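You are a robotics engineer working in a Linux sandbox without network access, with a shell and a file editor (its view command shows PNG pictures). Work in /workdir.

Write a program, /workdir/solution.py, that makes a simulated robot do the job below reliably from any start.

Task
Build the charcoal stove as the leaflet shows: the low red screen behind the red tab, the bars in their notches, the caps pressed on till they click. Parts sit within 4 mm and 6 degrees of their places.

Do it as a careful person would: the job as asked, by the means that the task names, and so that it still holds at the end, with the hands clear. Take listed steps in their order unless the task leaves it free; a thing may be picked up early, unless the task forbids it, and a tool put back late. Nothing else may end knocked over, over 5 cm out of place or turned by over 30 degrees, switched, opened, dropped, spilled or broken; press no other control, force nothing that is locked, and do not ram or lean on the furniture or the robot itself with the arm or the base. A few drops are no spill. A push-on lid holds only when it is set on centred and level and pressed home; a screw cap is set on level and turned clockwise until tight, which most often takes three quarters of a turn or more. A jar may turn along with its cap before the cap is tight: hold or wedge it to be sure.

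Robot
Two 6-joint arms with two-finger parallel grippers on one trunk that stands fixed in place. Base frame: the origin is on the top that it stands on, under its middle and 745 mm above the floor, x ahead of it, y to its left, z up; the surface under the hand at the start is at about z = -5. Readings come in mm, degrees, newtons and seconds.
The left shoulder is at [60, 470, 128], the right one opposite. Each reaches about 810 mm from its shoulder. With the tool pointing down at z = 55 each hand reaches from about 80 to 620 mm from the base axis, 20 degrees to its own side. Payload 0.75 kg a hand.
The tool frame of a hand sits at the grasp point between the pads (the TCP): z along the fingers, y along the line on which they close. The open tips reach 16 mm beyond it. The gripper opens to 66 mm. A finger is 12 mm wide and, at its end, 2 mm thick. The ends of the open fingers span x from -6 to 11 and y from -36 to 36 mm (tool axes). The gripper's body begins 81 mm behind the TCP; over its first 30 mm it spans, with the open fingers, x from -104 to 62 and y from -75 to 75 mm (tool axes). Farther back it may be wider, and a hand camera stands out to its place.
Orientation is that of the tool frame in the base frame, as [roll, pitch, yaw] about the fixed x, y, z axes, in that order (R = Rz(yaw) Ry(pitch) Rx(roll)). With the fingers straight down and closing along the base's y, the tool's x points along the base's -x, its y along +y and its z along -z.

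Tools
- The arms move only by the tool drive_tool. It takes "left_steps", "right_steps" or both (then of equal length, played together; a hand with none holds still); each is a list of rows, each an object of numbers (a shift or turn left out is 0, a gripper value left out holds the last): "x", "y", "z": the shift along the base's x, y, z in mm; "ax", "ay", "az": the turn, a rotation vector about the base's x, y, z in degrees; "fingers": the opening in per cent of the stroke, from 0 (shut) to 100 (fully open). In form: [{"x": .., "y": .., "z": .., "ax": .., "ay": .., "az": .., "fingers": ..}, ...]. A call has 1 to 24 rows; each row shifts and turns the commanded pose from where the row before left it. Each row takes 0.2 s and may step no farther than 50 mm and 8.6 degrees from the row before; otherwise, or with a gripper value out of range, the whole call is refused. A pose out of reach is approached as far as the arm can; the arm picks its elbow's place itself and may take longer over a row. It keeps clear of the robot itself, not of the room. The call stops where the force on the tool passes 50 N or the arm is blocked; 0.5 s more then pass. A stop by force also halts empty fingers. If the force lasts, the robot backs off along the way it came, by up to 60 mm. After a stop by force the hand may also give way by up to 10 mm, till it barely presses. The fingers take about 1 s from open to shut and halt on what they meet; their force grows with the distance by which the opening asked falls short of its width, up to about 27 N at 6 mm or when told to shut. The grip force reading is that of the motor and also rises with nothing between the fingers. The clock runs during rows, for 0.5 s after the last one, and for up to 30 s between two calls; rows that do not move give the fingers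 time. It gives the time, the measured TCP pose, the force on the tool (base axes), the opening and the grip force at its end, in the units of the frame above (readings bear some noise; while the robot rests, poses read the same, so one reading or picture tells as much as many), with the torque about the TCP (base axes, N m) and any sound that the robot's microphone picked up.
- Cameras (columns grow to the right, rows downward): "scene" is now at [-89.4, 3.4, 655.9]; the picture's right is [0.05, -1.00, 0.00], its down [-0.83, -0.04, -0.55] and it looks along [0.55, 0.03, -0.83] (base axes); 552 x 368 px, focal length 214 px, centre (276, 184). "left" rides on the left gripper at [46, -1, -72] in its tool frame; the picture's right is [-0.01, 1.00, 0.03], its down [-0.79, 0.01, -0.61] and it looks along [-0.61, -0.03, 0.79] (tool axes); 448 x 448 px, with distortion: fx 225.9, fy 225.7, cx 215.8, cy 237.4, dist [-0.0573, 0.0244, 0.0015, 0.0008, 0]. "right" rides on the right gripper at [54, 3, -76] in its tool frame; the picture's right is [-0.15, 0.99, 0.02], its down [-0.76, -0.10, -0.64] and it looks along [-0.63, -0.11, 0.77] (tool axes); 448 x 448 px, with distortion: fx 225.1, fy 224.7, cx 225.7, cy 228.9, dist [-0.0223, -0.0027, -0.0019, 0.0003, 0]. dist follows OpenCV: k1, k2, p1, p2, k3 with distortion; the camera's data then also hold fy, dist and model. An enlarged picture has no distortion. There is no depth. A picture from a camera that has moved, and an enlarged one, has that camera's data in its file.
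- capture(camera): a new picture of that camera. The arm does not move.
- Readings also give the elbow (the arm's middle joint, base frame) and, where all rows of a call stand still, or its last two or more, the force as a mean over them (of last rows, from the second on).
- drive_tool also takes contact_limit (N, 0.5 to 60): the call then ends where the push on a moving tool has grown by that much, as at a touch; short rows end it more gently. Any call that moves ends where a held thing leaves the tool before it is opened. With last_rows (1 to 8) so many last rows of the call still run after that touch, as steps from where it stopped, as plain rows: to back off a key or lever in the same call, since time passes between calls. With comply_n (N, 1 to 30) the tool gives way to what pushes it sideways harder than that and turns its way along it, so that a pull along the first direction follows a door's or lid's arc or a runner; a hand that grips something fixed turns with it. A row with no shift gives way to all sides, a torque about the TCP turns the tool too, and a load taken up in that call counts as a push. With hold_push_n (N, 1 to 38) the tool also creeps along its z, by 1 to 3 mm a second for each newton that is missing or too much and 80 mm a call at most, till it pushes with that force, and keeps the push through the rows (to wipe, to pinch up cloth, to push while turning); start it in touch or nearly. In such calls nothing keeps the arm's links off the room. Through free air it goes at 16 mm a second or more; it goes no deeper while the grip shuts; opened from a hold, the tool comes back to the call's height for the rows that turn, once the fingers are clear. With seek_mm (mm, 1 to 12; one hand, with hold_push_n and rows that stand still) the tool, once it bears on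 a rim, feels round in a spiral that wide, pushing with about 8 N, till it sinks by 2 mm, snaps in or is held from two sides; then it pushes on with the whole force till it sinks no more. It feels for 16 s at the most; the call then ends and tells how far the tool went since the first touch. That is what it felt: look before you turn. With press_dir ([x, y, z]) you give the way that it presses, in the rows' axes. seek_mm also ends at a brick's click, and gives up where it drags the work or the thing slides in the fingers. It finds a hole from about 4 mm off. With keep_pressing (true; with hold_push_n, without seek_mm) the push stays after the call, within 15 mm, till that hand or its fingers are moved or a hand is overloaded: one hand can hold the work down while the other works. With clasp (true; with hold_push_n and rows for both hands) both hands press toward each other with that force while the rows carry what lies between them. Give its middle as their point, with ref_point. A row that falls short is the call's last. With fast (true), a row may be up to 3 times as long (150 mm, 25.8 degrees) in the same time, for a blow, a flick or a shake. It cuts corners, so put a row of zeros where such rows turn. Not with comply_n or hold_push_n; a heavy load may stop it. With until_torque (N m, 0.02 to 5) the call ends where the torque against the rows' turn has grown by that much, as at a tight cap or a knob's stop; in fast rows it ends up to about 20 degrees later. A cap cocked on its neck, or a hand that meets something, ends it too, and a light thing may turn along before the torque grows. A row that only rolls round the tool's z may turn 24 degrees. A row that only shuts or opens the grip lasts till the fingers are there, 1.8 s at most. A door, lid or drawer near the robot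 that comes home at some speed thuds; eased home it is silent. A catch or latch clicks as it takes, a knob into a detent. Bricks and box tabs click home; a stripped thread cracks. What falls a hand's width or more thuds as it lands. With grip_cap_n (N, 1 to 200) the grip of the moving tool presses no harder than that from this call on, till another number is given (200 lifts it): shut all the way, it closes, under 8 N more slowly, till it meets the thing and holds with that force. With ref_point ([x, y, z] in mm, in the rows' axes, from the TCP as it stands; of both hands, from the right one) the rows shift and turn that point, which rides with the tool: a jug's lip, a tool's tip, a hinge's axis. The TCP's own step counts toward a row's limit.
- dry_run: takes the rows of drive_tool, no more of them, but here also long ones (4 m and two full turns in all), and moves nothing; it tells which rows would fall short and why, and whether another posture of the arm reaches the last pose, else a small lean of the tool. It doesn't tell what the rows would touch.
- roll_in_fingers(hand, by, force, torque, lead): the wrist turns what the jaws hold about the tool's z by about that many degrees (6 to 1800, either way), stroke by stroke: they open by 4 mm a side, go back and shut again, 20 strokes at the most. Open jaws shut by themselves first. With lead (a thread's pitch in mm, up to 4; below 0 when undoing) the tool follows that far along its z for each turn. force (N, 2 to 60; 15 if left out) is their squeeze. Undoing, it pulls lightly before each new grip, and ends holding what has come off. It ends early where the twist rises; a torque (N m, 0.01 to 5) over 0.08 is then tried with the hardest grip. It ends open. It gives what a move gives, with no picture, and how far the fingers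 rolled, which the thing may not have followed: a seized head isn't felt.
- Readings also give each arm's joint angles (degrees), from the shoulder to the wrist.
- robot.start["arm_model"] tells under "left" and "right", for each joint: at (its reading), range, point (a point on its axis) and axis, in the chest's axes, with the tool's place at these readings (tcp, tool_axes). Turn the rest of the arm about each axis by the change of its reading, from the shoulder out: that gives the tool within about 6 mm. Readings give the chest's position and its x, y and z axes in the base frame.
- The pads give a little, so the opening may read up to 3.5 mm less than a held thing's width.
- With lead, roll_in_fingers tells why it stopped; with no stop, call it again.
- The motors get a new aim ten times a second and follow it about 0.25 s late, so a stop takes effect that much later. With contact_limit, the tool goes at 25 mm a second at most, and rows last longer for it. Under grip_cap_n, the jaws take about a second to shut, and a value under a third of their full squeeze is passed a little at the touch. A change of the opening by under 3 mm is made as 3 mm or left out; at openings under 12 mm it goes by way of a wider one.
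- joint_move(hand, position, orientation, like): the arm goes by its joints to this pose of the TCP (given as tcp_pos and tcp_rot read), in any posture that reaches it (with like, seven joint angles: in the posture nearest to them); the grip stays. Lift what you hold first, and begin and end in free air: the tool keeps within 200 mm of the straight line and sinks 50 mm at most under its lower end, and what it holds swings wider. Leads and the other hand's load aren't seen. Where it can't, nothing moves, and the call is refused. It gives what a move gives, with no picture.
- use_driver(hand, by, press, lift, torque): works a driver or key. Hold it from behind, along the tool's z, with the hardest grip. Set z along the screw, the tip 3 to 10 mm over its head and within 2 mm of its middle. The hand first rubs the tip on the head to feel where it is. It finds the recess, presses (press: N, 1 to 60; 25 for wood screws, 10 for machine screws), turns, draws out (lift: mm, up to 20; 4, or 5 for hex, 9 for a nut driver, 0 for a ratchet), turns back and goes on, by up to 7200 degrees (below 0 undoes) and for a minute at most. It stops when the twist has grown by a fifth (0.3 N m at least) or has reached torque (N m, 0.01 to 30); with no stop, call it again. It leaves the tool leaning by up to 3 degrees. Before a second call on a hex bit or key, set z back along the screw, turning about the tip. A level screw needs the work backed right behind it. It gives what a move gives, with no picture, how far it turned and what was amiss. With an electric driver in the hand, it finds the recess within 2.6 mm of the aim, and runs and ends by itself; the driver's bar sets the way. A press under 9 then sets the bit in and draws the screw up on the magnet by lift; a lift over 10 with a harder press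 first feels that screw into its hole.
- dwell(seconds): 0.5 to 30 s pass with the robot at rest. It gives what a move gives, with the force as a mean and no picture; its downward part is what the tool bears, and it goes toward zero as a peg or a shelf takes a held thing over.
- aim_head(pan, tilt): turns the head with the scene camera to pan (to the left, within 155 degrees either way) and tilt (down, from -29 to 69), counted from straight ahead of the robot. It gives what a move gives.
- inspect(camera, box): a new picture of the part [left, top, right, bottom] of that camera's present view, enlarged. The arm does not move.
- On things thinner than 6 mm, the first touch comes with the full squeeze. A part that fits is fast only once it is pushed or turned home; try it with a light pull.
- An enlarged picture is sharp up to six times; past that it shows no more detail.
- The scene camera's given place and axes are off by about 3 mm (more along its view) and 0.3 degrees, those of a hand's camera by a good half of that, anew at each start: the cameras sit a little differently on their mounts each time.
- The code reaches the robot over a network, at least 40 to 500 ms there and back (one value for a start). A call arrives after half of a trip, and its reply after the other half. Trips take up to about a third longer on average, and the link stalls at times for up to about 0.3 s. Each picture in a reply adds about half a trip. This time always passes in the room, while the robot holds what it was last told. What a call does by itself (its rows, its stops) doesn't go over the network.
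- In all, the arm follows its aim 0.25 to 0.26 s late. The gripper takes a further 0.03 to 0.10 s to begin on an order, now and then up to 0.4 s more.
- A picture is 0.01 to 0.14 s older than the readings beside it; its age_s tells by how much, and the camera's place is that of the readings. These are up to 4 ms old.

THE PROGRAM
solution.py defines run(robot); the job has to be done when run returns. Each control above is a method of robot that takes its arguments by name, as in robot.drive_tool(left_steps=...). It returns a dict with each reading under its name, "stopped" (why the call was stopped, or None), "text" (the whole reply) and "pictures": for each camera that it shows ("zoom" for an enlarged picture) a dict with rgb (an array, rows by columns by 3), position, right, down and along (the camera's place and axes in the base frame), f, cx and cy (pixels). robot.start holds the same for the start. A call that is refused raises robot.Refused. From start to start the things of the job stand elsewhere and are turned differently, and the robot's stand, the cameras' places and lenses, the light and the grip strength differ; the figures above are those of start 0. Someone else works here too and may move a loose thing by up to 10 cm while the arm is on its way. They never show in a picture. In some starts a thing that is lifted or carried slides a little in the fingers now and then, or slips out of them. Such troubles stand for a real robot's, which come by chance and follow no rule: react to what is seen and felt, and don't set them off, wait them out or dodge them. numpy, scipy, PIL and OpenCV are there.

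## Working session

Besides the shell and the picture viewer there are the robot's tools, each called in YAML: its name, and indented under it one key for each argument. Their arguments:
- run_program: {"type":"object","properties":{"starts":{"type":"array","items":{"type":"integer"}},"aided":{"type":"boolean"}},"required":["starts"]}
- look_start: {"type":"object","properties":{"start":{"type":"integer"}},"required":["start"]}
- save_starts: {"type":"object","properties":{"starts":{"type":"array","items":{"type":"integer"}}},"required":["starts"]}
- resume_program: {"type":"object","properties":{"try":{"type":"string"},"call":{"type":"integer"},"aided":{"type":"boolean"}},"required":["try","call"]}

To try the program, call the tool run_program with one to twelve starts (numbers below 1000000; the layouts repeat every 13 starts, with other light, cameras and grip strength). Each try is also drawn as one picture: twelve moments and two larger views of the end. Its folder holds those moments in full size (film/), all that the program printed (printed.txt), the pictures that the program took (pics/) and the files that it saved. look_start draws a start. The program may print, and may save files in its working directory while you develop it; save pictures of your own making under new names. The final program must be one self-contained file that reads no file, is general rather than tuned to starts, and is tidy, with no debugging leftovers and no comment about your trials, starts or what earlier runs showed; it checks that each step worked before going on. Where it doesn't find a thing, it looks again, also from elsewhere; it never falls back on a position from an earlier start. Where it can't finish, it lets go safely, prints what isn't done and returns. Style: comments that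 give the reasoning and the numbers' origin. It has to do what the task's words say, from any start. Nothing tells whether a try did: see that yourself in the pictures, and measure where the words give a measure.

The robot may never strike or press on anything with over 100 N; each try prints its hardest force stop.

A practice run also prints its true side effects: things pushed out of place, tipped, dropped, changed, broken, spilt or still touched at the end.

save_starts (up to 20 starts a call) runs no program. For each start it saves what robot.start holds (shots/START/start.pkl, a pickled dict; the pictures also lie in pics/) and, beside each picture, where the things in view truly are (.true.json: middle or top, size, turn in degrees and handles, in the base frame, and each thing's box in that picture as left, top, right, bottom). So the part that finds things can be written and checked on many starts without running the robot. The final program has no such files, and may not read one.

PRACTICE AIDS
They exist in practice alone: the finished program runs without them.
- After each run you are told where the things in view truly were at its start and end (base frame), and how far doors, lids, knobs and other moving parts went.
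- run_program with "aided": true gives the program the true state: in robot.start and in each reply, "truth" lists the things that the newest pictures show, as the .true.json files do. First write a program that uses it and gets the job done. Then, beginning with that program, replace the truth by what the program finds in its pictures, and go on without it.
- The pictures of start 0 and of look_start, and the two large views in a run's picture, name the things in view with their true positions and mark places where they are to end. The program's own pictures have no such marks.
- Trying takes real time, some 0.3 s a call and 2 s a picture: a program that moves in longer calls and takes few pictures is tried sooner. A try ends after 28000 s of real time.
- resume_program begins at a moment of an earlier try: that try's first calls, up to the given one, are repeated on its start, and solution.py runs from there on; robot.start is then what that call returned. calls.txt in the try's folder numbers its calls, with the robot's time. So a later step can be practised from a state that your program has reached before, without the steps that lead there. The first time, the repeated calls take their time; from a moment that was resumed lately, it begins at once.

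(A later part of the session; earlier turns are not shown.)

```bash
cd /workdir && cat src/g_motion.py
```

```text
# ----------------------------------------------------------------------------
# Planning: clear ways and workable grasps
# ----------------------------------------------------------------------------
# The head's pole with its foot, and the arms' turrets with theirs.
ROBOT_BULK = np.array([box((-130, 25), (-25, 25), (0, 700)), box((-60, 58), (-58, 58), (0, 40))]
                      + [box((-150, 60 + r), (y - r, y + r), (0, z)) for y in (-470, 470) for r, z in ((65, 170), (95, 25))])
HAND_BULK = np.array([box((-25, 25), (-60, 60), (-81, TIP)), box((-104, 70), (-75, 75), (-240, -62))])
CLUTTER = 50.0  # the rack and the trays of food are not modelled; they are lower than this


class Room:
    """What one arm has to keep clear of."""

    def __init__(self, sight, table, arm, without=None):
        self.arm, self.k, self.floor = arm, sight.k, table.pose[2, 3]
        self.solids = [(inv(t.pose), t.shape.bulk * sight.k) for t in sight.things if t not in (without, arm.load)]
        self.solids += [(inv(other.pose_at(other.parked)), HAND_BULK) for other in sight.arms if other is not arm]
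        self.solids.append((pose(), ROBOT_BULK))

    def gap(self, points):
        gap = 40.0
        for to_local, boxes in self.solids:
            local, reach = apply(to_local, points), max(gap, 0)
            near = ((local > boxes[:, 0].min(0) - reach) & (local < boxes[:, 1].max(0) + reach)).all(1)
            if near.any():
                gap = min(gap, box_distance(boxes, local[near]).min())
        return gap

    def gaps(self, q, opening):
        """Clearance of the fingers with their load, of the rest of the arm, and the height of the former."""
        arm = self.arm
        T, joints = arm.pose_at(q), arm.chain(q)[1]
        tips = both_fingers(FINGER_SKIN, opening)
        if arm.load:
            tips.append(apply(arm.load.value, arm.load.shape.skin * self.k))
        tips, palm = apply(T, np.vstack(tips)), apply(T, PALM_SKIN)
        forearm = np.linspace(joints[2], joints[3], 15)[:, None] + spots([-25, 25], [-25, 25], [-30])
        body = np.vstack([palm, forearm.reshape(-1, 3)])
        return self.gap(tips), min(self.gap(body), body[:, 2].min() - self.floor - 25), tips[:, 2].min() - self.floor

    def risk(self, T, opening):
        """The cost of working at this pose: 0 in free air, infinite where the hand cannot be."""
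        q = self.arm.solve(T, spare=4)
        if q is None:
            return np.inf
        tips, body, height = self.gaps(q, opening)
        return (max(0, 30 - body) / 18) ** 2 if tips > 0.5 and body > 5 and height > 0.5 else np.inf

    def margins(self, q):
        return np.array(self.gaps(q, self.arm.opening)) - [0, 8, CLUTTER]

    def route(self, goal):
        """Readings, a row apart, on a clear way to the goal's."""
        arm, start = self.arm, self.arm.q
        ends = [(q, self.margins(q)) for q in (start, goal)]

        def distance(a, b):  # roughly what the hand covers, in mm
            return norm((a - b) * [7, 7, 6, 3.5, 4, 3])

        def leg(a, b, step):
            return list(np.linspace(a, b, int(distance(a, b) / step) + 2)[1:])

        def clear(q, wanted):  # from the ends, the margins grow to what is wanted over 170 mm, the height faster
            growth = np.array([wanted / 170, wanted / 170, 0.3])
            needed = np.min([margins - 3 + distance(q, end) * growth for end, margins in ends], axis=0)
            return (self.margins(q) > np.minimum(needed, wanted)).all()

        def raised(q, lift):
            T = shifted(arm.pose_at(q), lift)
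            inward = unit((arm.shoulder - T[:3, 3]) * [1, 1, 0]) * lift[2]
            lifts = (arm.solve(shifted(T, pull * inward), 3) for pull in (0, 0.5, -0.5, 1, -1, 2))
            return next((lifted for lifted in lifts if lifted is not None), q)

        def detours():
            yield []
            for a, b in sorted(itertools.product((30, 80, 150, 220), repeat=2), key=sum):
                yield [raised(start, a * Z), raised(goal, b * Z)]
            for _ in range(80):
                a, b = (raised(q, np.r_[random.normal(0, 0.35, 2), 1] * random.uniform(30, 220)) for q in (start, goal))
                yield [a, b]
                drawn_in = random.uniform([20, -40, 75, 0, 75], [80, -10, 105, 0, 105])  # high up near its own shoulder
                yield [a, np.r_[drawn_in, (a[5] + b[5]) / 2], b]

        random = np.random.default_rng(0)
        for wanted in (25, 15, 6):
            for detour in detours():
                legs = list(zip([start] + detour, detour + [goal]))
                if all(clear(q, wanted) for step in (999, 14) for a, b in legs for q in leg(a, b, step)):
                    # The arm cuts corners by about half a row, so rows are short near the ends and in tight ways.
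                    path = [start]
                    for q in (q for a, b in legs for q in leg(a, b, 2)):
                        if distance(q, path[-1]) > min([1.8 * wanted] + [8 + 0.35 * distance(q, end) for end, _ in ends]):
                            path.append(q)
                    log("ROUTE", wanted, len(detour), len(path)) if wanted < 25 or len(detour) > 2 else 0  #DBG
                    return path[1:] + [goal]
        log("NOWAY", ends, arm.load and arm.load.shape.name)  #DBG
        raise Trouble(f"the {arm.side} hand finds no clear way")


class Grasp:
    """A way to hold a part: a point in it, how far the tips bite past that, and the tool's tilt about the closing line.

    A tilt below zero has the camera on the lower side. The fingers open by slack beyond the part's width.
    """

    def __init__(self, width, slack, along, height, bite, tilt, cost):
        self.width, self.slack, self.bite, self.tilt, self.cost = width, slack, bite, tilt, cost
        self.point = np.array([along, 0, height])

    def tool(self, spin, k):
        """The tool's pose in the part's frame, with the hand turned round the part by spin."""
        return pose(R=turn(Z * spin)) @ pose(self.point * k, DOWN @ turn(Y * self.tilt)) @ pose((self.bite - TIP) * Z)


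@functools.cache
def grasps(shape):
    """Each grasp has a shallower variant for where the fingertips lack room."""
    return [Grasp(width, slack, x, z, bite - less, tilt, cost + less)
            for width, slack, x, z, bite, tilt, cost in deep_grasps(shape) for less in (0, 2.5)]


def deep_grasps(shape):
    """Tilting lengthens the arm's reach and rights what has fallen over, but makes pushing less straight."""
    tilts = [0] + [s * t for t in (12, 22, 30, 38, 46) for s in (-1, 1)]
    if shape is POST:  # held low, it does not pivot so easily in the fingers
        return [(20, 18, 0, z, 5, t, (t / 25) ** 2 + (t > 0) + (z - 70) / 40) for z in (70, 95) for t in tilts + [-58, 58, -75, -90]]
    if shape is CAP:  # the fingertips, 12 mm wide, end 2 mm above its underside
        bites = {t: np.clip((6.2 - 6 * abs(np.sin(t * DEG))) / abs(np.cos(t * DEG)), 2.5, 9) for t in tilts + [*wrap(np.arange(60, 301, 15))]}
        return [(26, slack, 0, 8, bite, t, min(t / 25, 3, key=abs) ** 2 + (t > 0) + (16 - slack) / 8) for t, bite in bites.items() for slack in (16, 9)]
    if shape is GRATE:
        return [(12, 20, 0, 29, 6, t, (t / 30) ** 2) for t in tilts]
    if shape is BAR:
        return [(12, 14, x, 6 + abs(t) / 20, 5, t, (t / 30) ** 2 + abs(x) / 5) for t in tilts for x in (0, -20, 20)]
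    return [(2, 18, x, shape.bounds[1, 2] - depth, 5, t, ((t - 8) / 25) ** 2 + abs(x) / 3 + (22 - depth) / 14)
            for t in tilts for x in (0, -20, 20) for depth in (22, 11)]


class Hold:
    """A grasp at one place: the tool's pose in the part's frame, and the same drawn back clear of it."""

    def __init__(self, grasp, tool, back, cost):
        self.grasp, self.tool, self.back, self.cost = grasp, tool, back, cost


def strain(arm, T):
    """The cost of the posture for a pose.

    A straight elbow or wrist and a twisted forearm make small moves coarse. At
    full stretch the joints' friction alone reads as a force near the robot's limit.
    """
    q = arm.solve(T, spare=4)
    if q is None or q[2] < 38 or arm.outreach(q) > 590:
        return np.inf
    excess = [(arm.outreach(q) - 490) / 45, (62 - q[2]) / 16, (35 - q[4]) / 15, abs(q[3]) / 80, (abs(q[5]) - 90) / 120]
    return norm(np.maximum(excess, 0)) ** 2


def best_hold(room, shape, grasp, T, lift):
    """How the room's arm can best hold a part at pose T and lift it so far, or None."""
    arm, k, best = room.arm, room.k, None
    if box_distance(shape.bulk * k, apply(grasp.tool(0, k), PALM_SKIN)).min() < 6:
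        return None
    tools = [grasp.tool(spin, k) for spin in np.arange(0, 360, max(20, 360 / shape.symmetry))]
    options = [(max(strain(arm, shifted(T @ tool, Z * h)) for h in (0, lift)), tool) for tool in tools]
    opening = grasp.width * k + grasp.slack
    for cost, tool in sorted(options, key=lambda option: option[0]):
        grip = T @ tool
        rise = apply(T, shape.skin * k)[:, 2].max() - apply(grip, TIP * Z)[2] + 22
        for way in (-grip[:3, 2], Z) if grip[2, 2] < -0.4 else ():
            back, risk = shifted(grip, way * rise / way[2]), 0
            for P in [between(grip, back, t) for t in (0, 0.33, 0.67, 1)] + [shifted(grip, Z * h) for h in np.arange(lift, 5, -20)]:
                if cost + risk >= (best.cost if best else np.inf):
                    break
                risk = max(risk, room.risk(P, opening), strain(arm, P) - cost)
            if cost + risk < (best.cost if best else np.inf):
                best = Hold(grasp, tool, inv(T) @ back, cost + risk)
    return best


class Place(Thing):
    """Where a part is or may be put. Entry is how far above it the part first meets what guides it."""

    def __init__(self, name, shape, T, parent, entry, part=None):
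        super().__init__(shape, T, parent)
        self.name, self.entry, self.part = name, entry, part


Move = collections.namedtuple("Move", "cost arm start start_hold end end_hold")


class Planner:
    """Chooses part, hand and grasp, and any way stations where the part changes hands or grasps."""

    DETOUR = 3.0  # a stop on the way is worth about as much as a grasp tilted by 45 degrees

    def __init__(self, shape, arms, room_for, mishaps):
        self.shape, self.arms, self.room_for, self.mishaps = shape, arms, functools.cache(room_for), mishaps
        self.grasps = sorted(grasps(shape), key=lambda grasp: grasp.cost)
        self.holds = {}

    def hold(self, arm, grasp, place):
        if (arm, grasp, place) not in self.holds:
            self.holds[arm, grasp, place] = best_hold(self.room_for(arm, place.part), self.shape, grasp, place.pose, place.entry + 20)
        return self.holds[arm, grasp, place]

    def move(self, start, end, budget):
        """The cheapest single move between two places, None if there is none within the budget."""
        best = None
        for grasp, arm in itertools.product(self.grasps, self.arms):
            cost = grasp.cost + self.mishaps[arm, grasp]
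            there = cost < budget and self.hold(arm, grasp, end)
            here = there and cost + there.cost < budget and self.hold(arm, grasp, start)
            if here and cost + there.cost + here.cost < budget:
                budget = cost + there.cost + here.cost
                best = Move(budget, arm, start, here, end, there)
        return best

    def first_move(self, starts, stations, seat):
        """The first move of the cheapest chain from any start to the seat, sought backward from the seat."""
        best, budget, frontier, stations = None, 100.0, {seat: 0.0}, list(stations)
        while frontier:
            place = min(frontier, key=frontier.get)
            spent = frontier.pop(place)
            for start in starts:
                move = self.move(start, place, budget - spent)
                if move:
                    best, budget = move, spent + move.cost
            stations = [station for station in stations if station is not place]
            for station in stations:
                move = self.move(station, place, min(budget, frontier.get(station, budget)) - spent - self.DETOUR)
                if move:
                    frontier[station] = spent + self.DETOUR + move.cost
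        return best
```

```bash
cd /workdir && cat src/h_shop.py
```

```text
# ----------------------------------------------------------------------------
# The workshop: what is where
# ----------------------------------------------------------------------------
KIT = {GRATE: 2, POST: 4, TALL_SCREEN: 1, NOTCHED_SCREEN: 2, LOW_SCREEN: 1, BAR: 3, CAP: 4}


def around(point, reach):
    return np.array([point - reach, point + reach])


class Workshop:
    def __init__(self, robot):
        self.belief = Belief()
        self.arms = [Arm(robot, side, self.belief) for side in ("left", "right")]
        self.sight = Sight(robot, self.belief, self.arms)
        self.table = self.belief.reset(Thing(None, flat_pose(0, 0, -5)), [0, 0, 5, 0, 0, 0])
        self.base = self.overview = None
        self.seats, self.strays, self.backdrops = [], set(), {}

    @property
    def k(self):
        return self.sight.k

    def room(self, arm, without=None):
        return Room(self.sight, self.table, arm, without)

    def parts(self, *shapes):
        return [thing for thing in self.sight.things if thing.shape in shapes]

    # ---- getting about

    def park(self, arm):
        if abs(arm.q - arm.parked).max() > 5:
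            arm.follow(self.room(arm).route(arm.parked))
            arm.fingers(STROKE)
            self.belief.loosen(arm.slop, 6 * arm.SLOP)  # the arm is calibrated for working postures, not for this one

    def travel(self, arm, T):
        for other in self.arms:
            if other is not arm:
                self.park(other)
        goal = arm.solve(T)
        if goal is None:
            raise Trouble(f"the {arm.side} hand cannot reach that far")
        arm.follow(self.room(arm).route(goal))

    def vantages(self, arm, point):
        """Readings, in random order, at which the hand's camera looks at the point from free air; near ones come first."""
        room, random = self.room(arm), self.sight.random
        sight_line = turn(Y * -17) @ Z  # the middle of what the fingers never hide
        for distance in np.r_[random.uniform(220, 330, 400), random.uniform(330, 500, 400)]:
            R = turn(np.r_[random.normal(0, 22, 2), 0]) @ turn(Z * random.uniform(-180, 180)) @ DOWN
            q = arm.solve(pose(point - R @ (arm.camera.value[:3, 3] + sight_line * distance), R), spare=10)
            if q is not None and q[0] < 85 and arm.outreach(q) < 590 and (R @ sight_line)[2] < -0.65 and room.margins(q).min() > 28:
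                yield q

    # ---- getting to know the room

    def survey(self):
        """Wide views, from the head first and then from the resting hands."""
        for arm in self.arms:
            self.park(arm)
        self.overview = self.sight.survey(self.sight.head, np.vstack([spots([x], [-450, 720], [z]) for x, z in ((-20, 0), (650, 150))]))
        yield self.overview
        for arm in self.arms:
            yield self.sight.survey(arm.camera, spots([80, 520], [-250, 330], [0, 150]))

    def find_kit(self, view):
        """Look for everything where it waits in a kit that is laid out."""
        sight, belief, find = self.sight, self.belief, Finder(self.sight, view, self.table).find
        self.base = find([BASE], flat_pose(0, 0, PLATE_TOP), scales=(0.93, 1.0, 1.07))
        if not self.base:
            return False
        belief.loosen(self.base, np.multiply([6, 6, 0.3, 0, 0, 0.3], 1 if view is self.overview else 6))
        k = self.k
        find(LEAFLETS, pose(R=turn(Y * 30)), around(self.base.pose[:3, 3] + 200 * X, [80, 200, 0]), range(-24, 25, 2), least=0.4)
        board = find([BOARD], pose(), yaws=range(-60, 60, 2), least=0.35)
        if board:
            for y in HOLDERS:
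                post = belief.reset(Thing(POST, board.value @ flat_pose(0, y * k, BOARD_TOP * k), self.table), [2.5, 2.5, 0.3, 0.3, 0.3, 3])
                if sight.fit([view], [post], 0.35, only=[post]):
                    sight.things.append(post)
            for shape, x, z, reach in ((CAP, -100, BOARD_TOP, [100, 150, 0]), (BAR, -190, RAIL_TOP, 85)):
                for _ in range(KIT[shape]):
                    find([shape], flat_pose(0, 0, z * k), around(apply(board.pose, x * k * X), reach))
        racked = flat_pose(0, 0, RACK_FLOOR * k)
        low = find([LOW_SCREEN], racked)
        for shape in (NOTCHED_SCREEN, NOTCHED_SCREEN, TALL_SCREEN) if low else ():  # they stand side by side
            find([shape], racked, around(low.pose[:3, 3], 150), yaw_of(low.pose) + np.arange(-6, 7, 2), least=0.4)
        for _ in range(KIT[GRATE]):
            find([GRATE], pose())
        return True

    def calibrate(self, arm, marks):
        """Look at known things, each time from where the arm's pose is least sure."""

        def doubt(q):
            levers = arm.levers(q)
            i = np.concatenate([self.belief.index[unknown] for unknown in levers])
            v, w = np.hsplit(np.vstack(list(levers.values())), 2)
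            lever = np.c_[v + np.cross(w, arm.pose_at(q)[:3, 3]), 300 * w]
            return np.trace(lever.T @ self.belief.cov[np.ix_(i, i)] @ lever)

        choices = [(tuple(q), mark) for mark in marks for q in itertools.islice(self.vantages(arm, mark.pose[:3, 3]), 25)]
        seen = 0
        for _ in range(min(16, len(choices))):
            # The base comes first and often: its many edges are matched even while the arm is degrees off.
            q, mark = max(choices, key=lambda c: (c[1] is self.base or seen in (2, 4, 5), doubt(np.array(c[0]))))
            choices.remove((q, mark))
            with contextlib.suppress(Trouble):
                self.travel(arm, arm.pose_at(np.array(q)))
                seen += self.sight.fit([self.sight.look(arm.camera, self.sight.outline(mark), 40)], marks, 0.6) > 0
            log("calib", arm.side, np.round(q), arm.offsets.value, self.k, self.table.pose[2, 3], self.base.pose[:3, 3])  #DBG
            if seen == 8:
                break
        if seen < 4:
            raise Trouble(f"the {arm.side} hand's camera does not recognise the kit")

    def refit(self, thing, only=None):
        """Match a thing afresh in the overview, so that its pose hangs together with that camera's errors."""
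        self.belief.reset(thing, [0, 0, 0, 2.5 if thing.shape in SCREENS else 0.05, 0.05, 0])
        self.belief.loosen(thing, [9, 9, 0.3, 0, 0, 1.5], about=pose(R=thing.pose[:3, :3].T))
        self.sight.fit([self.overview], [thing], 0.35, only)

    def prepare(self):
        if not any(self.find_kit(view) for _ in range(2) for view in self.survey()):
            raise Trouble("the stove's base is not found")
        marks = self.parts(BASE, GRATE, BAR)
        for mark in marks[1:]:
            self.refit(mark)
        self.sight.fit([self.sight.look(self.sight.head, self.sight.outline(self.base), 2)], [self.base])
        for arm in self.arms:
            self.calibrate(arm, marks)
        for thing in self.sight.things:  # the head camera is now known better, and with it all that it saw
            if thing not in marks:
                self.refit(thing, only=[thing])
        self.lay_out_seats()

    def lay_out_seats(self):
        """The parts' places on the base, in the leaflet's order."""
        sides = {"back": (1, 0), "left": (0, 1), "right": (0, -1), "front": (-1, 0)}
        posts = {f"{a} {b}": PITCH * np.add(sides[a], sides[b]) for a in ("back", "front") for b in ("left", "right")}
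        drop = POST_TOP - SOCKET_TOP
        places = (
            [(side, GRATE, (0, TRAY_MIDDLE * sides[side][1], 0), 0, TRAY_TOP) for side in ("right", "left")]
            + [(corner, POST, (*p, 0), 0, SOCKET_TOP) for corner, p in posts.items()]
            + [(side, shape, (*np.multiply(sides[side], PITCH), SOCKET_TOP), 90 * sides[side][0], drop) for side, shape in (
                ("back", TALL_SCREEN), ("right", NOTCHED_SCREEN), ("left", NOTCHED_SCREEN), ("front", LOW_SCREEN))]
            + [(row, BAR, (x, 0, SOCKET_TOP + TALL - NOTCH_DEPTH), 90, NOTCH_DEPTH)
               for row, x in zip(("back", "middle", "front"), NOTCHES)]
            + [(corner, CAP, (*p, POST_TOP), 0, PIN_TOP - POST_TOP) for corner, p in posts.items()])
        self.seats = [Place(f"{where} {shape.name}", shape, flat_pose(*np.multiply(p, self.k), yaw), self.base, entry * self.k)
                      for where, shape, p, yaw, entry in places]

    # ---- keeping track

    def seated_pose(self, T, place):
        """Of the poses that a part's symmetry allows at a place, the nearest to T."""
        spin = yaw_of(inv(place.pose) @ T)
        return place.pose @ flat_pose(0, 0, 0, spin - wrap(spin, 360 / place.shape.symmetry))

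    def misfit(self, part, place):
        """How far each corner of the part's underside is from where the place has it."""
        underside = corners(part.shape.bounds)[::2] * self.k
        return apply(part.pose, underside) - apply(self.seated_pose(part.pose, place), underside)

    def sits(self, part, seat):
        """Once all the way down, a part is held true by its guides; beside them it would be a centimetre off.

        Only a bar is free along its length. The task allows 4 mm, of which 1 is left for the error of sight.
        """
        misfit = self.misfit(part, seat)
        along, _, up = misfit.mean(0) @ seat.pose[:3, :3]
        return abs(misfit).max() < 6.5 and angle(part.pose[:3, 2], Z) < 15 and up < 3 and (part.shape is not BAR or abs(along) < 3)

    def snap(self, part, seat):
        """The guides tell a seated part's pose better than sight does."""
        T = self.seated_pose(part.pose, seat)
        along = offset(T, part.pose)[0] * (part.shape is BAR)
        part.value, part.parent, seat.part = inv(self.base.pose) @ T @ pose(along * X), self.base, part
        self.belief.reset(part, [0.5, 0.5, 0.3, 0.25, 0.25, 0.5])

    def settle(self, part):
        """A part that seems to lie flat on the table does so exactly. A bar's four sides are alike."""
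        middle, T = pose(part.shape.bounds.mean(0) * self.k), part.pose
        T = T @ middle
        if part.shape is BAR:
            T = max((T @ pose(R=turn(X * roll)) for roll in (0, 90, 180, 270)), key=lambda T: T[2, 2])
        level = pose(T[:3, 3], T[:3, :3] @ turn(np.cross(T[2, :3].round(), T[2, :3]) / DEG)) @ inv(middle)
        height = apply(level, part.shape.skin * self.k)[:, 2].min() - self.table.pose[2, 3]
        lies = abs(T[2, :3]).max() > np.cos(3 * DEG) and abs(height) < 3.5
        part.value, part.parent = inv(self.table.pose) @ (shifted(level, -height * Z) if lies else T @ inv(middle)), self.table
        self.belief.reset(part, 0.5)

    def neighbours(self, place):
        """The filled seats whose parts guide a part into this place or lie over it."""
        way = apply(place.pose, place.shape.skin * self.k)
        return [seat for seat in self.seats if seat.part and seat is not place
                and box_distance(seat.shape.bulk * self.k, apply(inv(seat.pose), way)).min() < 4]

    def shut_in(self, seat):
        """Whether later parts are in the way, so that pulling at this one would take the stove apart."""
        return any(self.seats.index(other) > self.seats.index(seat) for other in self.neighbours(seat))

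    def recognise(self, views, part):
        """Whether the part is still about where it was. Its pose is changed only if another matches clearly better."""
        hits, total = self.sight.tally(views, [part])
        if total < 100:  # hidden
            return True
        saved = self.belief.save()
        self.belief.unsettle(part)
        moved = self.sight.fit(views, [part], max(0.75, hits / total + 0.12), only=[part])
        if not moved:
            self.belief.restore(saved)
        log("stock", part.shape.name, part.pose[:3, 3], round(total), hits / total, moved, vs_truth(self, part))  #DBG
        return moved or hits > 0.45 * total

    def hunt(self, views, area, hints, backdrops):
        """Search for the missing parts, also at the hints' poses. Tells whether any are missing still."""
        for shape, count in KIT.items():
            poses = [hint.pose for hint in hints if hint.shape is shape]
            while len(self.parts(shape)) < count and (T := Hunt(self.sight, views, self.table, shape, backdrops).find(area, poses)) is not None:
                part = Thing(shape, T)
                self.settle(part)
                self.sight.things.append(part)
                self.strays.add(part)
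                log("hunted", part.shape.name, part.pose[:3, 3], part.pose[:3, 2], vs_truth(self, part))  #DBG
        return len(self.parts(*KIT)) < sum(KIT.values())

    def take_stock(self, origin=None):
        """See where all the parts are now, and which seats are filled.

        The part that was to be taken from the origin is sought afresh: shifted by
        a rung or by its own width, a part still matches its old pose fairly well.
        """
        sight, views = self.sight, list(self.survey())
        sight.fit(views, [self.base] + [seat.part for seat in self.seats if seat.part], 0.3)
        debug_stock(self, views, origin and origin.part)  #DBG
        lost = [origin.part, origin] if origin else []
        lost += [part for part in self.parts(*KIT) if part not in lost and not self.recognise(views, part)]
        sight.things = [thing for thing in sight.things if thing not in lost]
        spot = (lost + [self.base])[0].pose[:3, 3] * [1, 1, 0]
        missing = all(self.hunt(views, area, lost, backdrops) for backdrops in (self.backdrops, {}) for area in (around(spot, 180), WORKTOP))
        if not missing and not self.backdrops:
            self.backdrops = {view.camera: sight.backdrop(view, self.parts(*KIT)) for view in views}
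        # What is inside or behind something shows only to a hand that comes over it.
        for point, arm in itertools.product([spot, self.base.pose[:3, 3]], self.arms):
            q = next(self.vantages(arm, point), None) if missing else None
            if q is not None:
                self.travel(arm, arm.pose_at(q))
                views = [self.overview, sight.look(arm.camera, corners(around(point, 180)))]
                missing = self.hunt(views, around(point, 180), lost, {sight.head: self.backdrops.get(sight.head)})
        for seat in self.seats:
            seat.part = None
            for part in self.parts(seat.shape):
                if self.sits(part, seat):
                    self.snap(part, seat)
```

```bash
cd /workdir && cat src/i_build.py exp/dbg.py exp/inject.py
```

```text
# ----------------------------------------------------------------------------
# Building
# ----------------------------------------------------------------------------
class Builder(Workshop):
    def __init__(self, robot):
        super().__init__(robot)
        self.mishaps = collections.Counter()  # by arm and grasp
        self.clicked = set()  # the caps that were heard to click

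    def vacant(self):
        """The seats that are still to be filled, and can be."""
        return [seat for seat in self.seats if not (seat.part or seat in self.clicked or self.shut_in(seat))]

    # ---- choosing part, hand and grasp

    def way_stations(self, shape):
        """Places where a part can be left for another hand or grasp."""
        if shape in SCREENS:  # a screen stands only in grooves
            return [Place("way station", shape, seat.value, self.base, seat.entry) for seat in self.vacant() if seat.shape in SCREENS
                    and all(norm((part.pose - seat.pose)[:2, 3]) > 30 for part in self.parts(*SCREENS))]
        room, view, stations = self.room(self.arms[0]), self.overview, []

        def drawback(p):  # both hands reach best in front of the robot, and the table should look bare
            patch = view.pixels(apply(self.table.pose, p + spots(range(-30, 31, 6), range(-30, 31, 6), [0])))
            return norm((p - 150 * X) * [1, 2, 0]) - 300 * view.at(view.masks["plain"], patch).mean()

        grid = sorted(spots(range(90, 420, 30), range(-150, 151, 30), [0]), key=drawback)
        for rest in shape.rests:
            upright = rest[2, 2] > 0.5
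            for yaw in np.arange(0, 360 / (shape.symmetry if upright else 1), 45):
                R = turn(Z * yaw) @ rest
                points = shape.skin * self.k @ R.T
                chosen = []
                for p in np.array(grid) - Z * points[:, 2].min():
                    if (len(chosen) < (3 if upright else 1) and all(norm(p - other) > 55 for other in chosen)
                            and room.gap(apply(self.table.pose, p + points)) > 30):
                        chosen.append(p)
                stations += [Place("way station", shape, pose(p, R), self.table, 0.0) for p in chosen]
        return stations

    def depth_of(self, part):
        """How far the part has to rise to be free of what is round it."""
        room, points = self.room(self.arms[0], part), apply(part.pose, part.shape.skin * self.k)
        least = 16 if part.shape is POST or part.shape in SCREENS else 0  # holders and rack
        return max([least] + [h + 2 for h in range(0, 130, 2) if room.gap(points + Z * h) < 1])

    def plan(self, seat):
        """The next move toward filling the seat. What has strayed is taken first, before it gets in the way."""
        loose = [part for part in self.parts(seat.shape) if all(other.part is not part for other in self.seats)]
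        planner, stations = Planner(seat.shape, self.arms, self.room, self.mishaps), self.way_stations(seat.shape)
        for parts in ([part for part in loose if part in self.strays], loose):
            starts = [Place("old place", part.shape, part.value, part.parent, self.depth_of(part), part) for part in parts]
            move = starts and planner.first_move(starts, stations, seat)
            if move:
                log("plan", seat.name, "->", move.end.name, move.arm.side, move.start.pose[:3, 3].round(), move.start.entry, move.end_hold.grasp.point, move.end_hold.grasp.tilt, move.cost)  #DBG
                return move
        raise Trouble(f"no {seat.shape.name} is {'within reach' if loose else 'found'}")

    # ---- picking up

    def pick(self, arm, place, hold):
        sight, belief, part, width = self.sight, self.belief, place.part, hold.grasp.width * self.k
        self.travel(arm, part.pose @ hold.back)
        if arm.opening < STROKE - 5:
            arm.fingers(STROKE)
        belief.loosen(part, [2, 2, 0.3, 2 if part.shape in SCREENS else 0.2, 0.2, 4 if part.shape is POST else 1])
        before = part.pose  #DBG
        if not sight.fit([sight.look(arm.camera, sight.outline(part), 15)], [part], 0.6 if part in self.strays else 0.7):
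            raise Trouble(f"the {part.shape.name} is not where it was")
        log("seen", offset(before, part.pose).round(1), vs_truth(self, part))  #DBG
        arm.fingers(width + hold.grasp.slack)
        grip, way = part.pose @ hold.tool, unit((part.pose @ (hold.back - hold.tool))[:3, 3])
        arm.straight(part.pose @ hold.back, shifted(grip, 20 * way))
        arm.approach(grip, 12 * way, 1.8, tries=3)
        if arm.miss(grip) > 5:
            raise Trouble(f"the fingers do not get round the {part.shape.name}")
        arm.fingers(0)
        log("grip", arm.opening, width, arm.reading[arm.side + "_grasp_force"], offset(grip, arm.pose))  #DBG
        if not width - 4.5 < arm.opening < width + 2.5:
            raise Trouble(f"the fingers missed the {part.shape.name}")
        # The pads centre the part and square it with themselves.
        d = offset(grip, arm.pose) * [1, 0, 1, 0, 1, 0]
        place.value, part.value, part.parent, arm.load, arm.clicked = part.value, inv(nudged(hold.tool, d)), arm, part, False
        belief.reset(part, [1.5, 1.2, 1.5, 1, 2, 1], about=inv(part.value) @ pose(10 * Z))

    # ---- putting in

    def above(self, arm, place, hold, height):
        """The tool's pose with its load so high over the place, turned as the hold has it."""
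        held = arm.load.value
        return shifted(self.seated_pose(place.pose @ hold.tool @ held, place) @ inv(held), Z * height)

    def eye_up(self, arm, place):
        """See how the load sits in the fingers, and how the hand stands to the stove. Returns the corners' heights."""
        part, views = arm.load, self.sight.close_ups(arm.load, place)
        before = part.value  #DBG
        self.sight.fit(views, [self.base] + [seat.part for seat in self.neighbours(place)], 0.55)
        for doubt in (1, 3):  # between the pads a part can slide two ways and pivot
            self.belief.loosen(part, [3 * doubt, 0.2, 3 * doubt, 0.3, 4 * doubt, 0.3], about=inv(part.value) @ pose(10 * Z))
            if self.sight.fit(views, [part], 0.65 if doubt == 1 else 0.45):
                log("inhand", offset(inv(before), inv(part.value)).round(1), self.belief.spread(part).round(1), "misfit", self.misfit(part, place)[[0, 3]].ravel(), vs_truth(self, part))  #DBG
                return self.misfit(part, place)[:, 2]
        raise Trouble(f"the {part.shape.name} is not seen in the hand")

    def enter(self, arm, place, hold):
        """Bring the load over the place and thread it into what guides it."""
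        above = functools.partial(self.above, arm, place, hold)
        arm.straight(shifted(arm.pose, Z * (self.depth_of(arm.load) + 16)), step=8, touching=True)
        self.travel(arm, above(place.entry + 20))
        self.eye_up(arm, place)
        if not place.entry:
            return
        for attempt in range(7):
            aside = turn(Z * 72 * attempt) @ X * (1.2 if attempt > 1 else 0)  # after two misses, feel round
            arm.approach(shifted(above(place.entry + 8), aside), 12 * Z, 1.8)
            arm.straight(shifted(above(max(place.entry - 11, -1)), aside), step=3, touching=True)
            if arm.clicked or self.eye_up(arm, place).max() < max(place.entry - 6.5, 4):  # past the chamfers
                return
            arm.straight(shifted(arm.pose, 12 * Z), above(place.entry + 20), step=6)
        raise Trouble(f"the {arm.load.shape.name} does not go in")

    def bear_down(self, arm, forces, done):
        for newtons in forces:
            if done() or norm(arm.reading[arm.side + "_force"]) > 40:  # the robot breaks off at 50 N
                break
            arm.press(newtons)
        if newtons > forces[0]:
            arm.press(0)

    def lower(self, arm, place, hold):
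        """Let the load down its guides, stage by stage so that it is straightened before it wedges."""
        part, above = arm.load, functools.partial(self.above, arm, place, hold)

        def height():
            return self.misfit(part, place)[:, 2].mean()

        for _ in range(8):
            if height() < 18:
                break
            aim = max(height() - 28, 8)
            arm.straight(above(aim), step=5, touching=True)
            if self.eye_up(arm, place).mean() > aim + 7:
                arm.straight(above(height() + 2), step=5, touching=True)
        else:
            raise Trouble(f"the {part.shape.name} is wedged")
        arm.straight(above(-1), step=4, touching=True)
        if part.shape is CAP and place in self.seats:
            self.bear_down(arm, range(8, 50, 5), lambda: arm.clicked or height() < -1.5)  # or the pads slip down it
        else:
            self.bear_down(arm, (4, 8), lambda: height() < 1.2)

    def thumb(self, arm, cap):
        """Press a cap on with the shut fingertips."""
        R = arm.pose[:3, :3]
        corner = TIP * Z - np.clip(40 * R[2, 0], -5, 5) * X  # of tilted fingers, the lowest one
        T = pose(apply(cap.pose, Z * 16 * self.k) - R @ corner, R)
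        arm.fingers(0)
        arm.straight(shifted(T, 22 * Z))
        arm.approach(shifted(T, 10 * Z), 12 * Z, 2)
        arm.straight(T, step=4, touching=True)
        self.bear_down(arm, range(8, 65, 5), lambda: arm.clicked)
        arm.straight(shifted(T, 25 * Z))

    def let_go(self, arm, hold):
        """Open the fingers and draw them back the way they came."""
        part, arm.load = arm.load, None
        if part:
            part.value, part.parent = inv(self.table.pose) @ part.pose, self.table
            self.belief.reset(part, 1)
        arm.fingers(hold.grasp.width * self.k + hold.grasp.slack)
        arm.straight(arm.pose @ inv(hold.tool) @ hold.back)

    def put(self, arm, place, hold):
        part = arm.load
        self.enter(arm, place, hold)
        with contextlib.suppress(Trouble):  # what wedges slides home once it is let go; pulling would lift the posts
            self.lower(arm, place, hold)
        self.let_go(arm, hold)
        part.value, part.parent = inv(place.parent.pose) @ self.seated_pose(part.pose, place), place.parent
        if part.shape is CAP and place in self.seats:
            for _ in range(2):
                if not arm.clicked:
                    self.thumb(arm, part)
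            if arm.clicked:
                self.clicked.add(place)
        self.belief.unsettle(part)
        seen = self.sight.fit(self.sight.close_ups(part), [part])
        log("placed", seen, self.misfit(part, place)[[0, 3]].ravel(), arm.clicked, vs_truth(self, part))  #DBG
        if not seen or place.parent is self.base and not self.sits(part, place):
            raise Trouble(f"the {part.shape.name} does not sit right")
        if place.parent is self.base:
            self.snap(part, place)
        else:
            self.settle(part)

    def set_down(self, arm):
        """The last resort: lower the load onto whatever is under it."""
        room, T = self.room(arm), arm.pose
        while (q := arm.solve(shifted(T, -3 * Z))) is not None and min(room.gaps(q, arm.opening)) > 0:
            T = shifted(T, -3 * Z)
        arm.straight(T, step=5, touching=True)

    # ---- the whole job

    def carry_out(self, move):
        """Make a move. However it ends, the hand is empty afterwards."""
        arm, grasp = move.arm, move.end_hold.grasp
        try:
            self.pick(arm, move.start, move.start_hold)
            held = arm.opening
            for _ in range(2):
                try:
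                    return self.put(arm, move.end, move.end_hold)
                except Trouble as trouble:
                    if not arm.load or arm.opening < 0.7 * held:
                        raise
                    print("Trying again:", trouble)
                    self.mishaps[arm, grasp] += 1
            self.put(arm, move.start, move.start_hold)
            raise Trouble(f"the {move.end.shape.name} had to be put back")
        except Trouble:
            self.mishaps[arm, grasp] += 0.5
            if arm.load and arm.opening > 1:
                with contextlib.suppress(Trouble):
                    self.set_down(arm)
            self.let_go(arm, move.start_hold)
            raise

    def build(self):
        """Fill the seats in their order. Stock is taken at first, after every setback, and at the end."""
        origin, setbacks = None, collections.Counter()
        while max(setbacks.values(), default=0) < 4 and sum(setbacks.values()) < 25:
            try:
                self.take_stock(origin)
                if not self.vacant():
                    return
                for seat in self.vacant():
                    for _ in range(6):  # way stations and second tries included
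                        if not seat.part:
                            move = self.plan(seat)
                            origin = move.start
                            self.carry_out(move)
                            origin = None
                    if not seat.part:
                        raise Trouble(f"the {seat.name} does not get to its seat")
            except Trouble as trouble:
                print("Setback:", trouble)
                setbacks[str(trouble), len(self.vacant())] += 1

    def undone(self):
        if not self.seats:
            return ["the whole stove"]
        silent = [seat for seat in self.seats if seat.shape is CAP and seat.part and seat not in self.clicked]
        return [seat.name for seat in self.seats if not seat.part] + [f"{seat.name} (no click heard)" for seat in silent]


def run(robot):
    robot = Spy(robot)  #DBG
    builder = Builder(robot)
    try:
        builder.prepare()
        checkpoint(builder, "prep")  #DBG
        builder.build()
    except (Trouble, robot.Refused) as trouble:
        print("Giving up:", trouble)
    for arm in builder.arms:
        with contextlib.suppress(Trouble, robot.Refused):
            builder.park(arm)
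    undone = builder.undone()
    print("Not done: " + ", ".join(undone) if undone else "The stove is built.")
import os, pickle, json, time, sys, types
from PIL import Image
np.set_printoptions(precision=1,suppress=True,linewidth=220)
DBG=dict(n=0,calls=0,t=0,robot=None,save=True,t0=time.time(),cmd={},moves=[])
def log(*a):
    with open('log.txt','a') as f: print(' '.join(' '.join([f"[{DBG['calls']}]"]+[str(round(float(x),2) if isinstance(x,(float,np.floating)) else x) for x in a]).split()).replace('[ ','[').replace(' ]',']'),file=f)
def overlay(sight,view,things,scale=1):
    im=cv2.resize(view.rgb,None,fx=scale,fy=scale,interpolation=cv2.INTER_CUBIC) if scale!=1 else view.rgb.copy()
    im=(255*(im/255.)**.7).astype(np.uint8)
    if scale==1: im[~view.free&(cv2.dilate(view.free.astype(np.uint8),np.ones((3,3)))>0)]=(0,120,255)
    for t in sight.traces([view],things,600):
        o,s=view.edges_across(t.pixels,t.normals,4)
        ok=((s*(abs(o)<np.clip(.4*t.zoom,1.1,2.5)[:,None])).max(1)>.2)&(view.edge_distance(t.pixels,t.normals)<3.5)
        for p,g,z in zip(((t.pixels+.5)*scale).astype(int),ok,t.zoom):
            r=2 if z>3 else 1
            im[p[1]:p[1]+r,p[0]:p[0]+r]=(0,255,0) if g else (255,0,255)
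    return im
def debug_fit(sight,views,things,quality,z,ok):
    if views[0].rgb.shape[0]>500 or not DBG['save']: return
    DBG['n']+=1; os.makedirs('dbg',exist_ok=True)
    ims=[overlay(sight,v,things) for v in views]
    im=np.hstack([np.pad(i,((0,448-i.shape[0]),(0,0),(0,0))) for i in ims])
    cv2.putText(im,f"{DBG['n']} c{DBG['calls']} {things[0].shape.name} {quality:.2f} {'ok' if ok else 'FAIL'}",(4,14),0,.5,(255,255,0),1)
    Image.fromarray(im).save(f"dbg/{DBG['n']:03d}.jpg",quality=92,subsampling=0)
    log(f"   fit#{DBG['n']}",'+'.join(t.shape.name for t in things),'+'.join(sight.names[v.camera] for v in views),f"q={quality:.2f} zz={z@z:.1f}",'' if ok else 'FAIL')
class Spy:
    def __init__(s,robot):
        for nm in ('<run_path>',):
            m=types.ModuleType(nm); m.__dict__.update(globals()); sys.modules[nm]=m
        if DBG.get('record',True): pickle.dump(('start',{},robot.start),open('record.pkl','wb'))
        DBG['robot']=robot; s.start=robot.start; DBG['truth']=robot.start.get('truth')
    @property
    def Refused(s): return DBG['robot'].Refused
    def __getattr__(s,name):
        if name.startswith('__'): raise AttributeError(name)
        def f(**k):
            r=getattr(DBG['robot'],name)(**k); DBG['calls']+=1
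            if DBG.get('record',True): pickle.dump((name,k,r),open('record.pkl','ab'))
            if r.get('truth'): DBG['truth']=r['truth']; DBG['truths']=(DBG.get('truths',[])+[r['truth']])[-30:]
            DBG['t']=r.get('time_s',DBG['t'])
            if r.get('stopped'): log('STOP',DBG['t'],r['stopped'])
            extra=r.get('text','').split('head pan, tilt')[-1].split('\n')[1:]
            if name=='drive_tool' and extra and not r.get('stopped'): log('TEXT',extra)
            if name=='drive_tool': DBG['moves'].append((DBG['calls'],k,{a:b for a,b in r.items() if a not in('pictures','truth')}))
            return r
        return f
def checkpoint(job,name,**extra):
    pickle.dump((job,DBG['calls'],DBG['n'],extra),open(f'state_{name}.pkl','wb')); log('CHECKPOINT',name)
    pickle.dump(DBG['moves'],open('moves.pkl','wb'))
def restore(robot,path):
    Spy(robot); job,DBG['calls'],DBG['n'],extra=pickle.load(open(path,'rb'))
    by={s.name:s for s in (BASE,BOARD,GRATE,POST,CAP,BAR,*SCREENS)}
    for t in list(job.belief.index)+job.seats+[e for e in extra.values() if isinstance(e,Thing)]:
        if getattr(t,'shape',None): t.shape=by.get(t.shape.name,t.shape)
    return job,extra
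def vs_truth(job,p):
    tr=DBG.get('truth')
    if not tr: return ''
    tr=tr['things'] if isinstance(tr,dict) else tr
    b=np.array([p.shape.bulk[:,0].min(0),p.shape.bulk[:,1].max(0)])
    c=apply(p.pose,b.mean(0)*job.k); l=[t for t in tr if t['name'].endswith(p.shape.name)]
    if not l: return ''
    t=min(l,key=lambda t:norm(c-t['centre']))
    return f"est-true {c-t['centre']} yaw {wrap(yaw_of(p.pose)-t['yaw'],90):.1f} tilt {angle(p.pose[:3,2],Z):.1f}/{t.get('tilt')}"
class Replay:
    Refused=RuntimeError
    def __init__(s,path,skip=0):
        s.f=open(path,'rb'); s.start=pickle.load(s.f)[2]; DBG['record']=False
        for _ in range(skip): pickle.load(s.f)
    def __getattr__(s,name):
        def f(**k):
            n,_,r=pickle.load(s.f); assert n==name,(n,name); return r
        return f
def debug_move(arm,T0,path,touching):
    G=arm.pose_at(path[-1]); T=arm.pose
    log(f"      mv {arm.side[0]}{touching if isinstance(touching,str) else 'T' if touching else ''} n={len(path)}",(G[:3,3]-T0[:3,3]).round(1),'err',(T[:3,3]-G[:3,3]).round(1),rotvec(T[:3,:3]@G[:3,:3].T).round(1),'F',np.round(arm.reading[arm.side+'_force']),'w',arm.opening)

_print=print
def print(*a,**k):
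    if 'file' not in k: log('PRINT',*a)
    _print(*a,**k)
def debug_stock(job,views,suspect):
    if not DBG['save']: return
    n=DBG['calls']; os.makedirs('dbg',exist_ok=True)
    for v in views: Image.fromarray(v.rgb).save(f'dbg/stock{n}_{job.sight.names[v.camera]}.jpg',quality=90)
    pickle.dump((job,suspect,[(v.rgb,v.f,v.centre+.5,v.camera) for v in views],DBG.get('truths')),open(f'stock{n}.pkl','wb'))
    pickle.dump(DBG['moves'],open('moves.pkl','wb'))
    log('time',DBG['t'],time.time()-DBG['t0'],time.process_time())
import ctypes; ctypes.CDLL('libc.so.6').mallopt(-3,2000000)
INJ=dict(rng=np.random.default_rng(),rows=None,quota={'cap':4,'bar':3,'grate':2},p=0.7)
_drive,_pick=Arm.drive,Builder.pick
def _pick2(self,arm,place,hold):
    _pick(self,arm,place,hold); name=arm.load.shape.name; INJ['rows']=None
    if INJ['quota'].get(name,0)>0 and arm.load not in self.strays and INJ['rng'].random()<INJ['p']:
        INJ['quota'][name]-=1; INJ['rows']=int(5+17*INJ['rng'].random()**2)
def _drive2(self,rows):
    n=INJ['rows']
    if not self.load or n is None: return _drive(self,rows)
    if len(rows)<=n: INJ['rows']-=len(rows); return _drive(self,rows)
    INJ['rows']=None; rows=[dict(r) for r in rows[:n+2]]; rows[max(n-1,0)]['fingers']=(self.opening+8)/.66
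    _drive(self,rows); log('INJECT',self.load.shape.name,n,self.load.pose[:3,3]); _drive(self,[{'fingers':0}]); self.guess_command()
    raise Trouble('injected drop')
Arm.drive,Builder.pick=_drive2,_pick2
```

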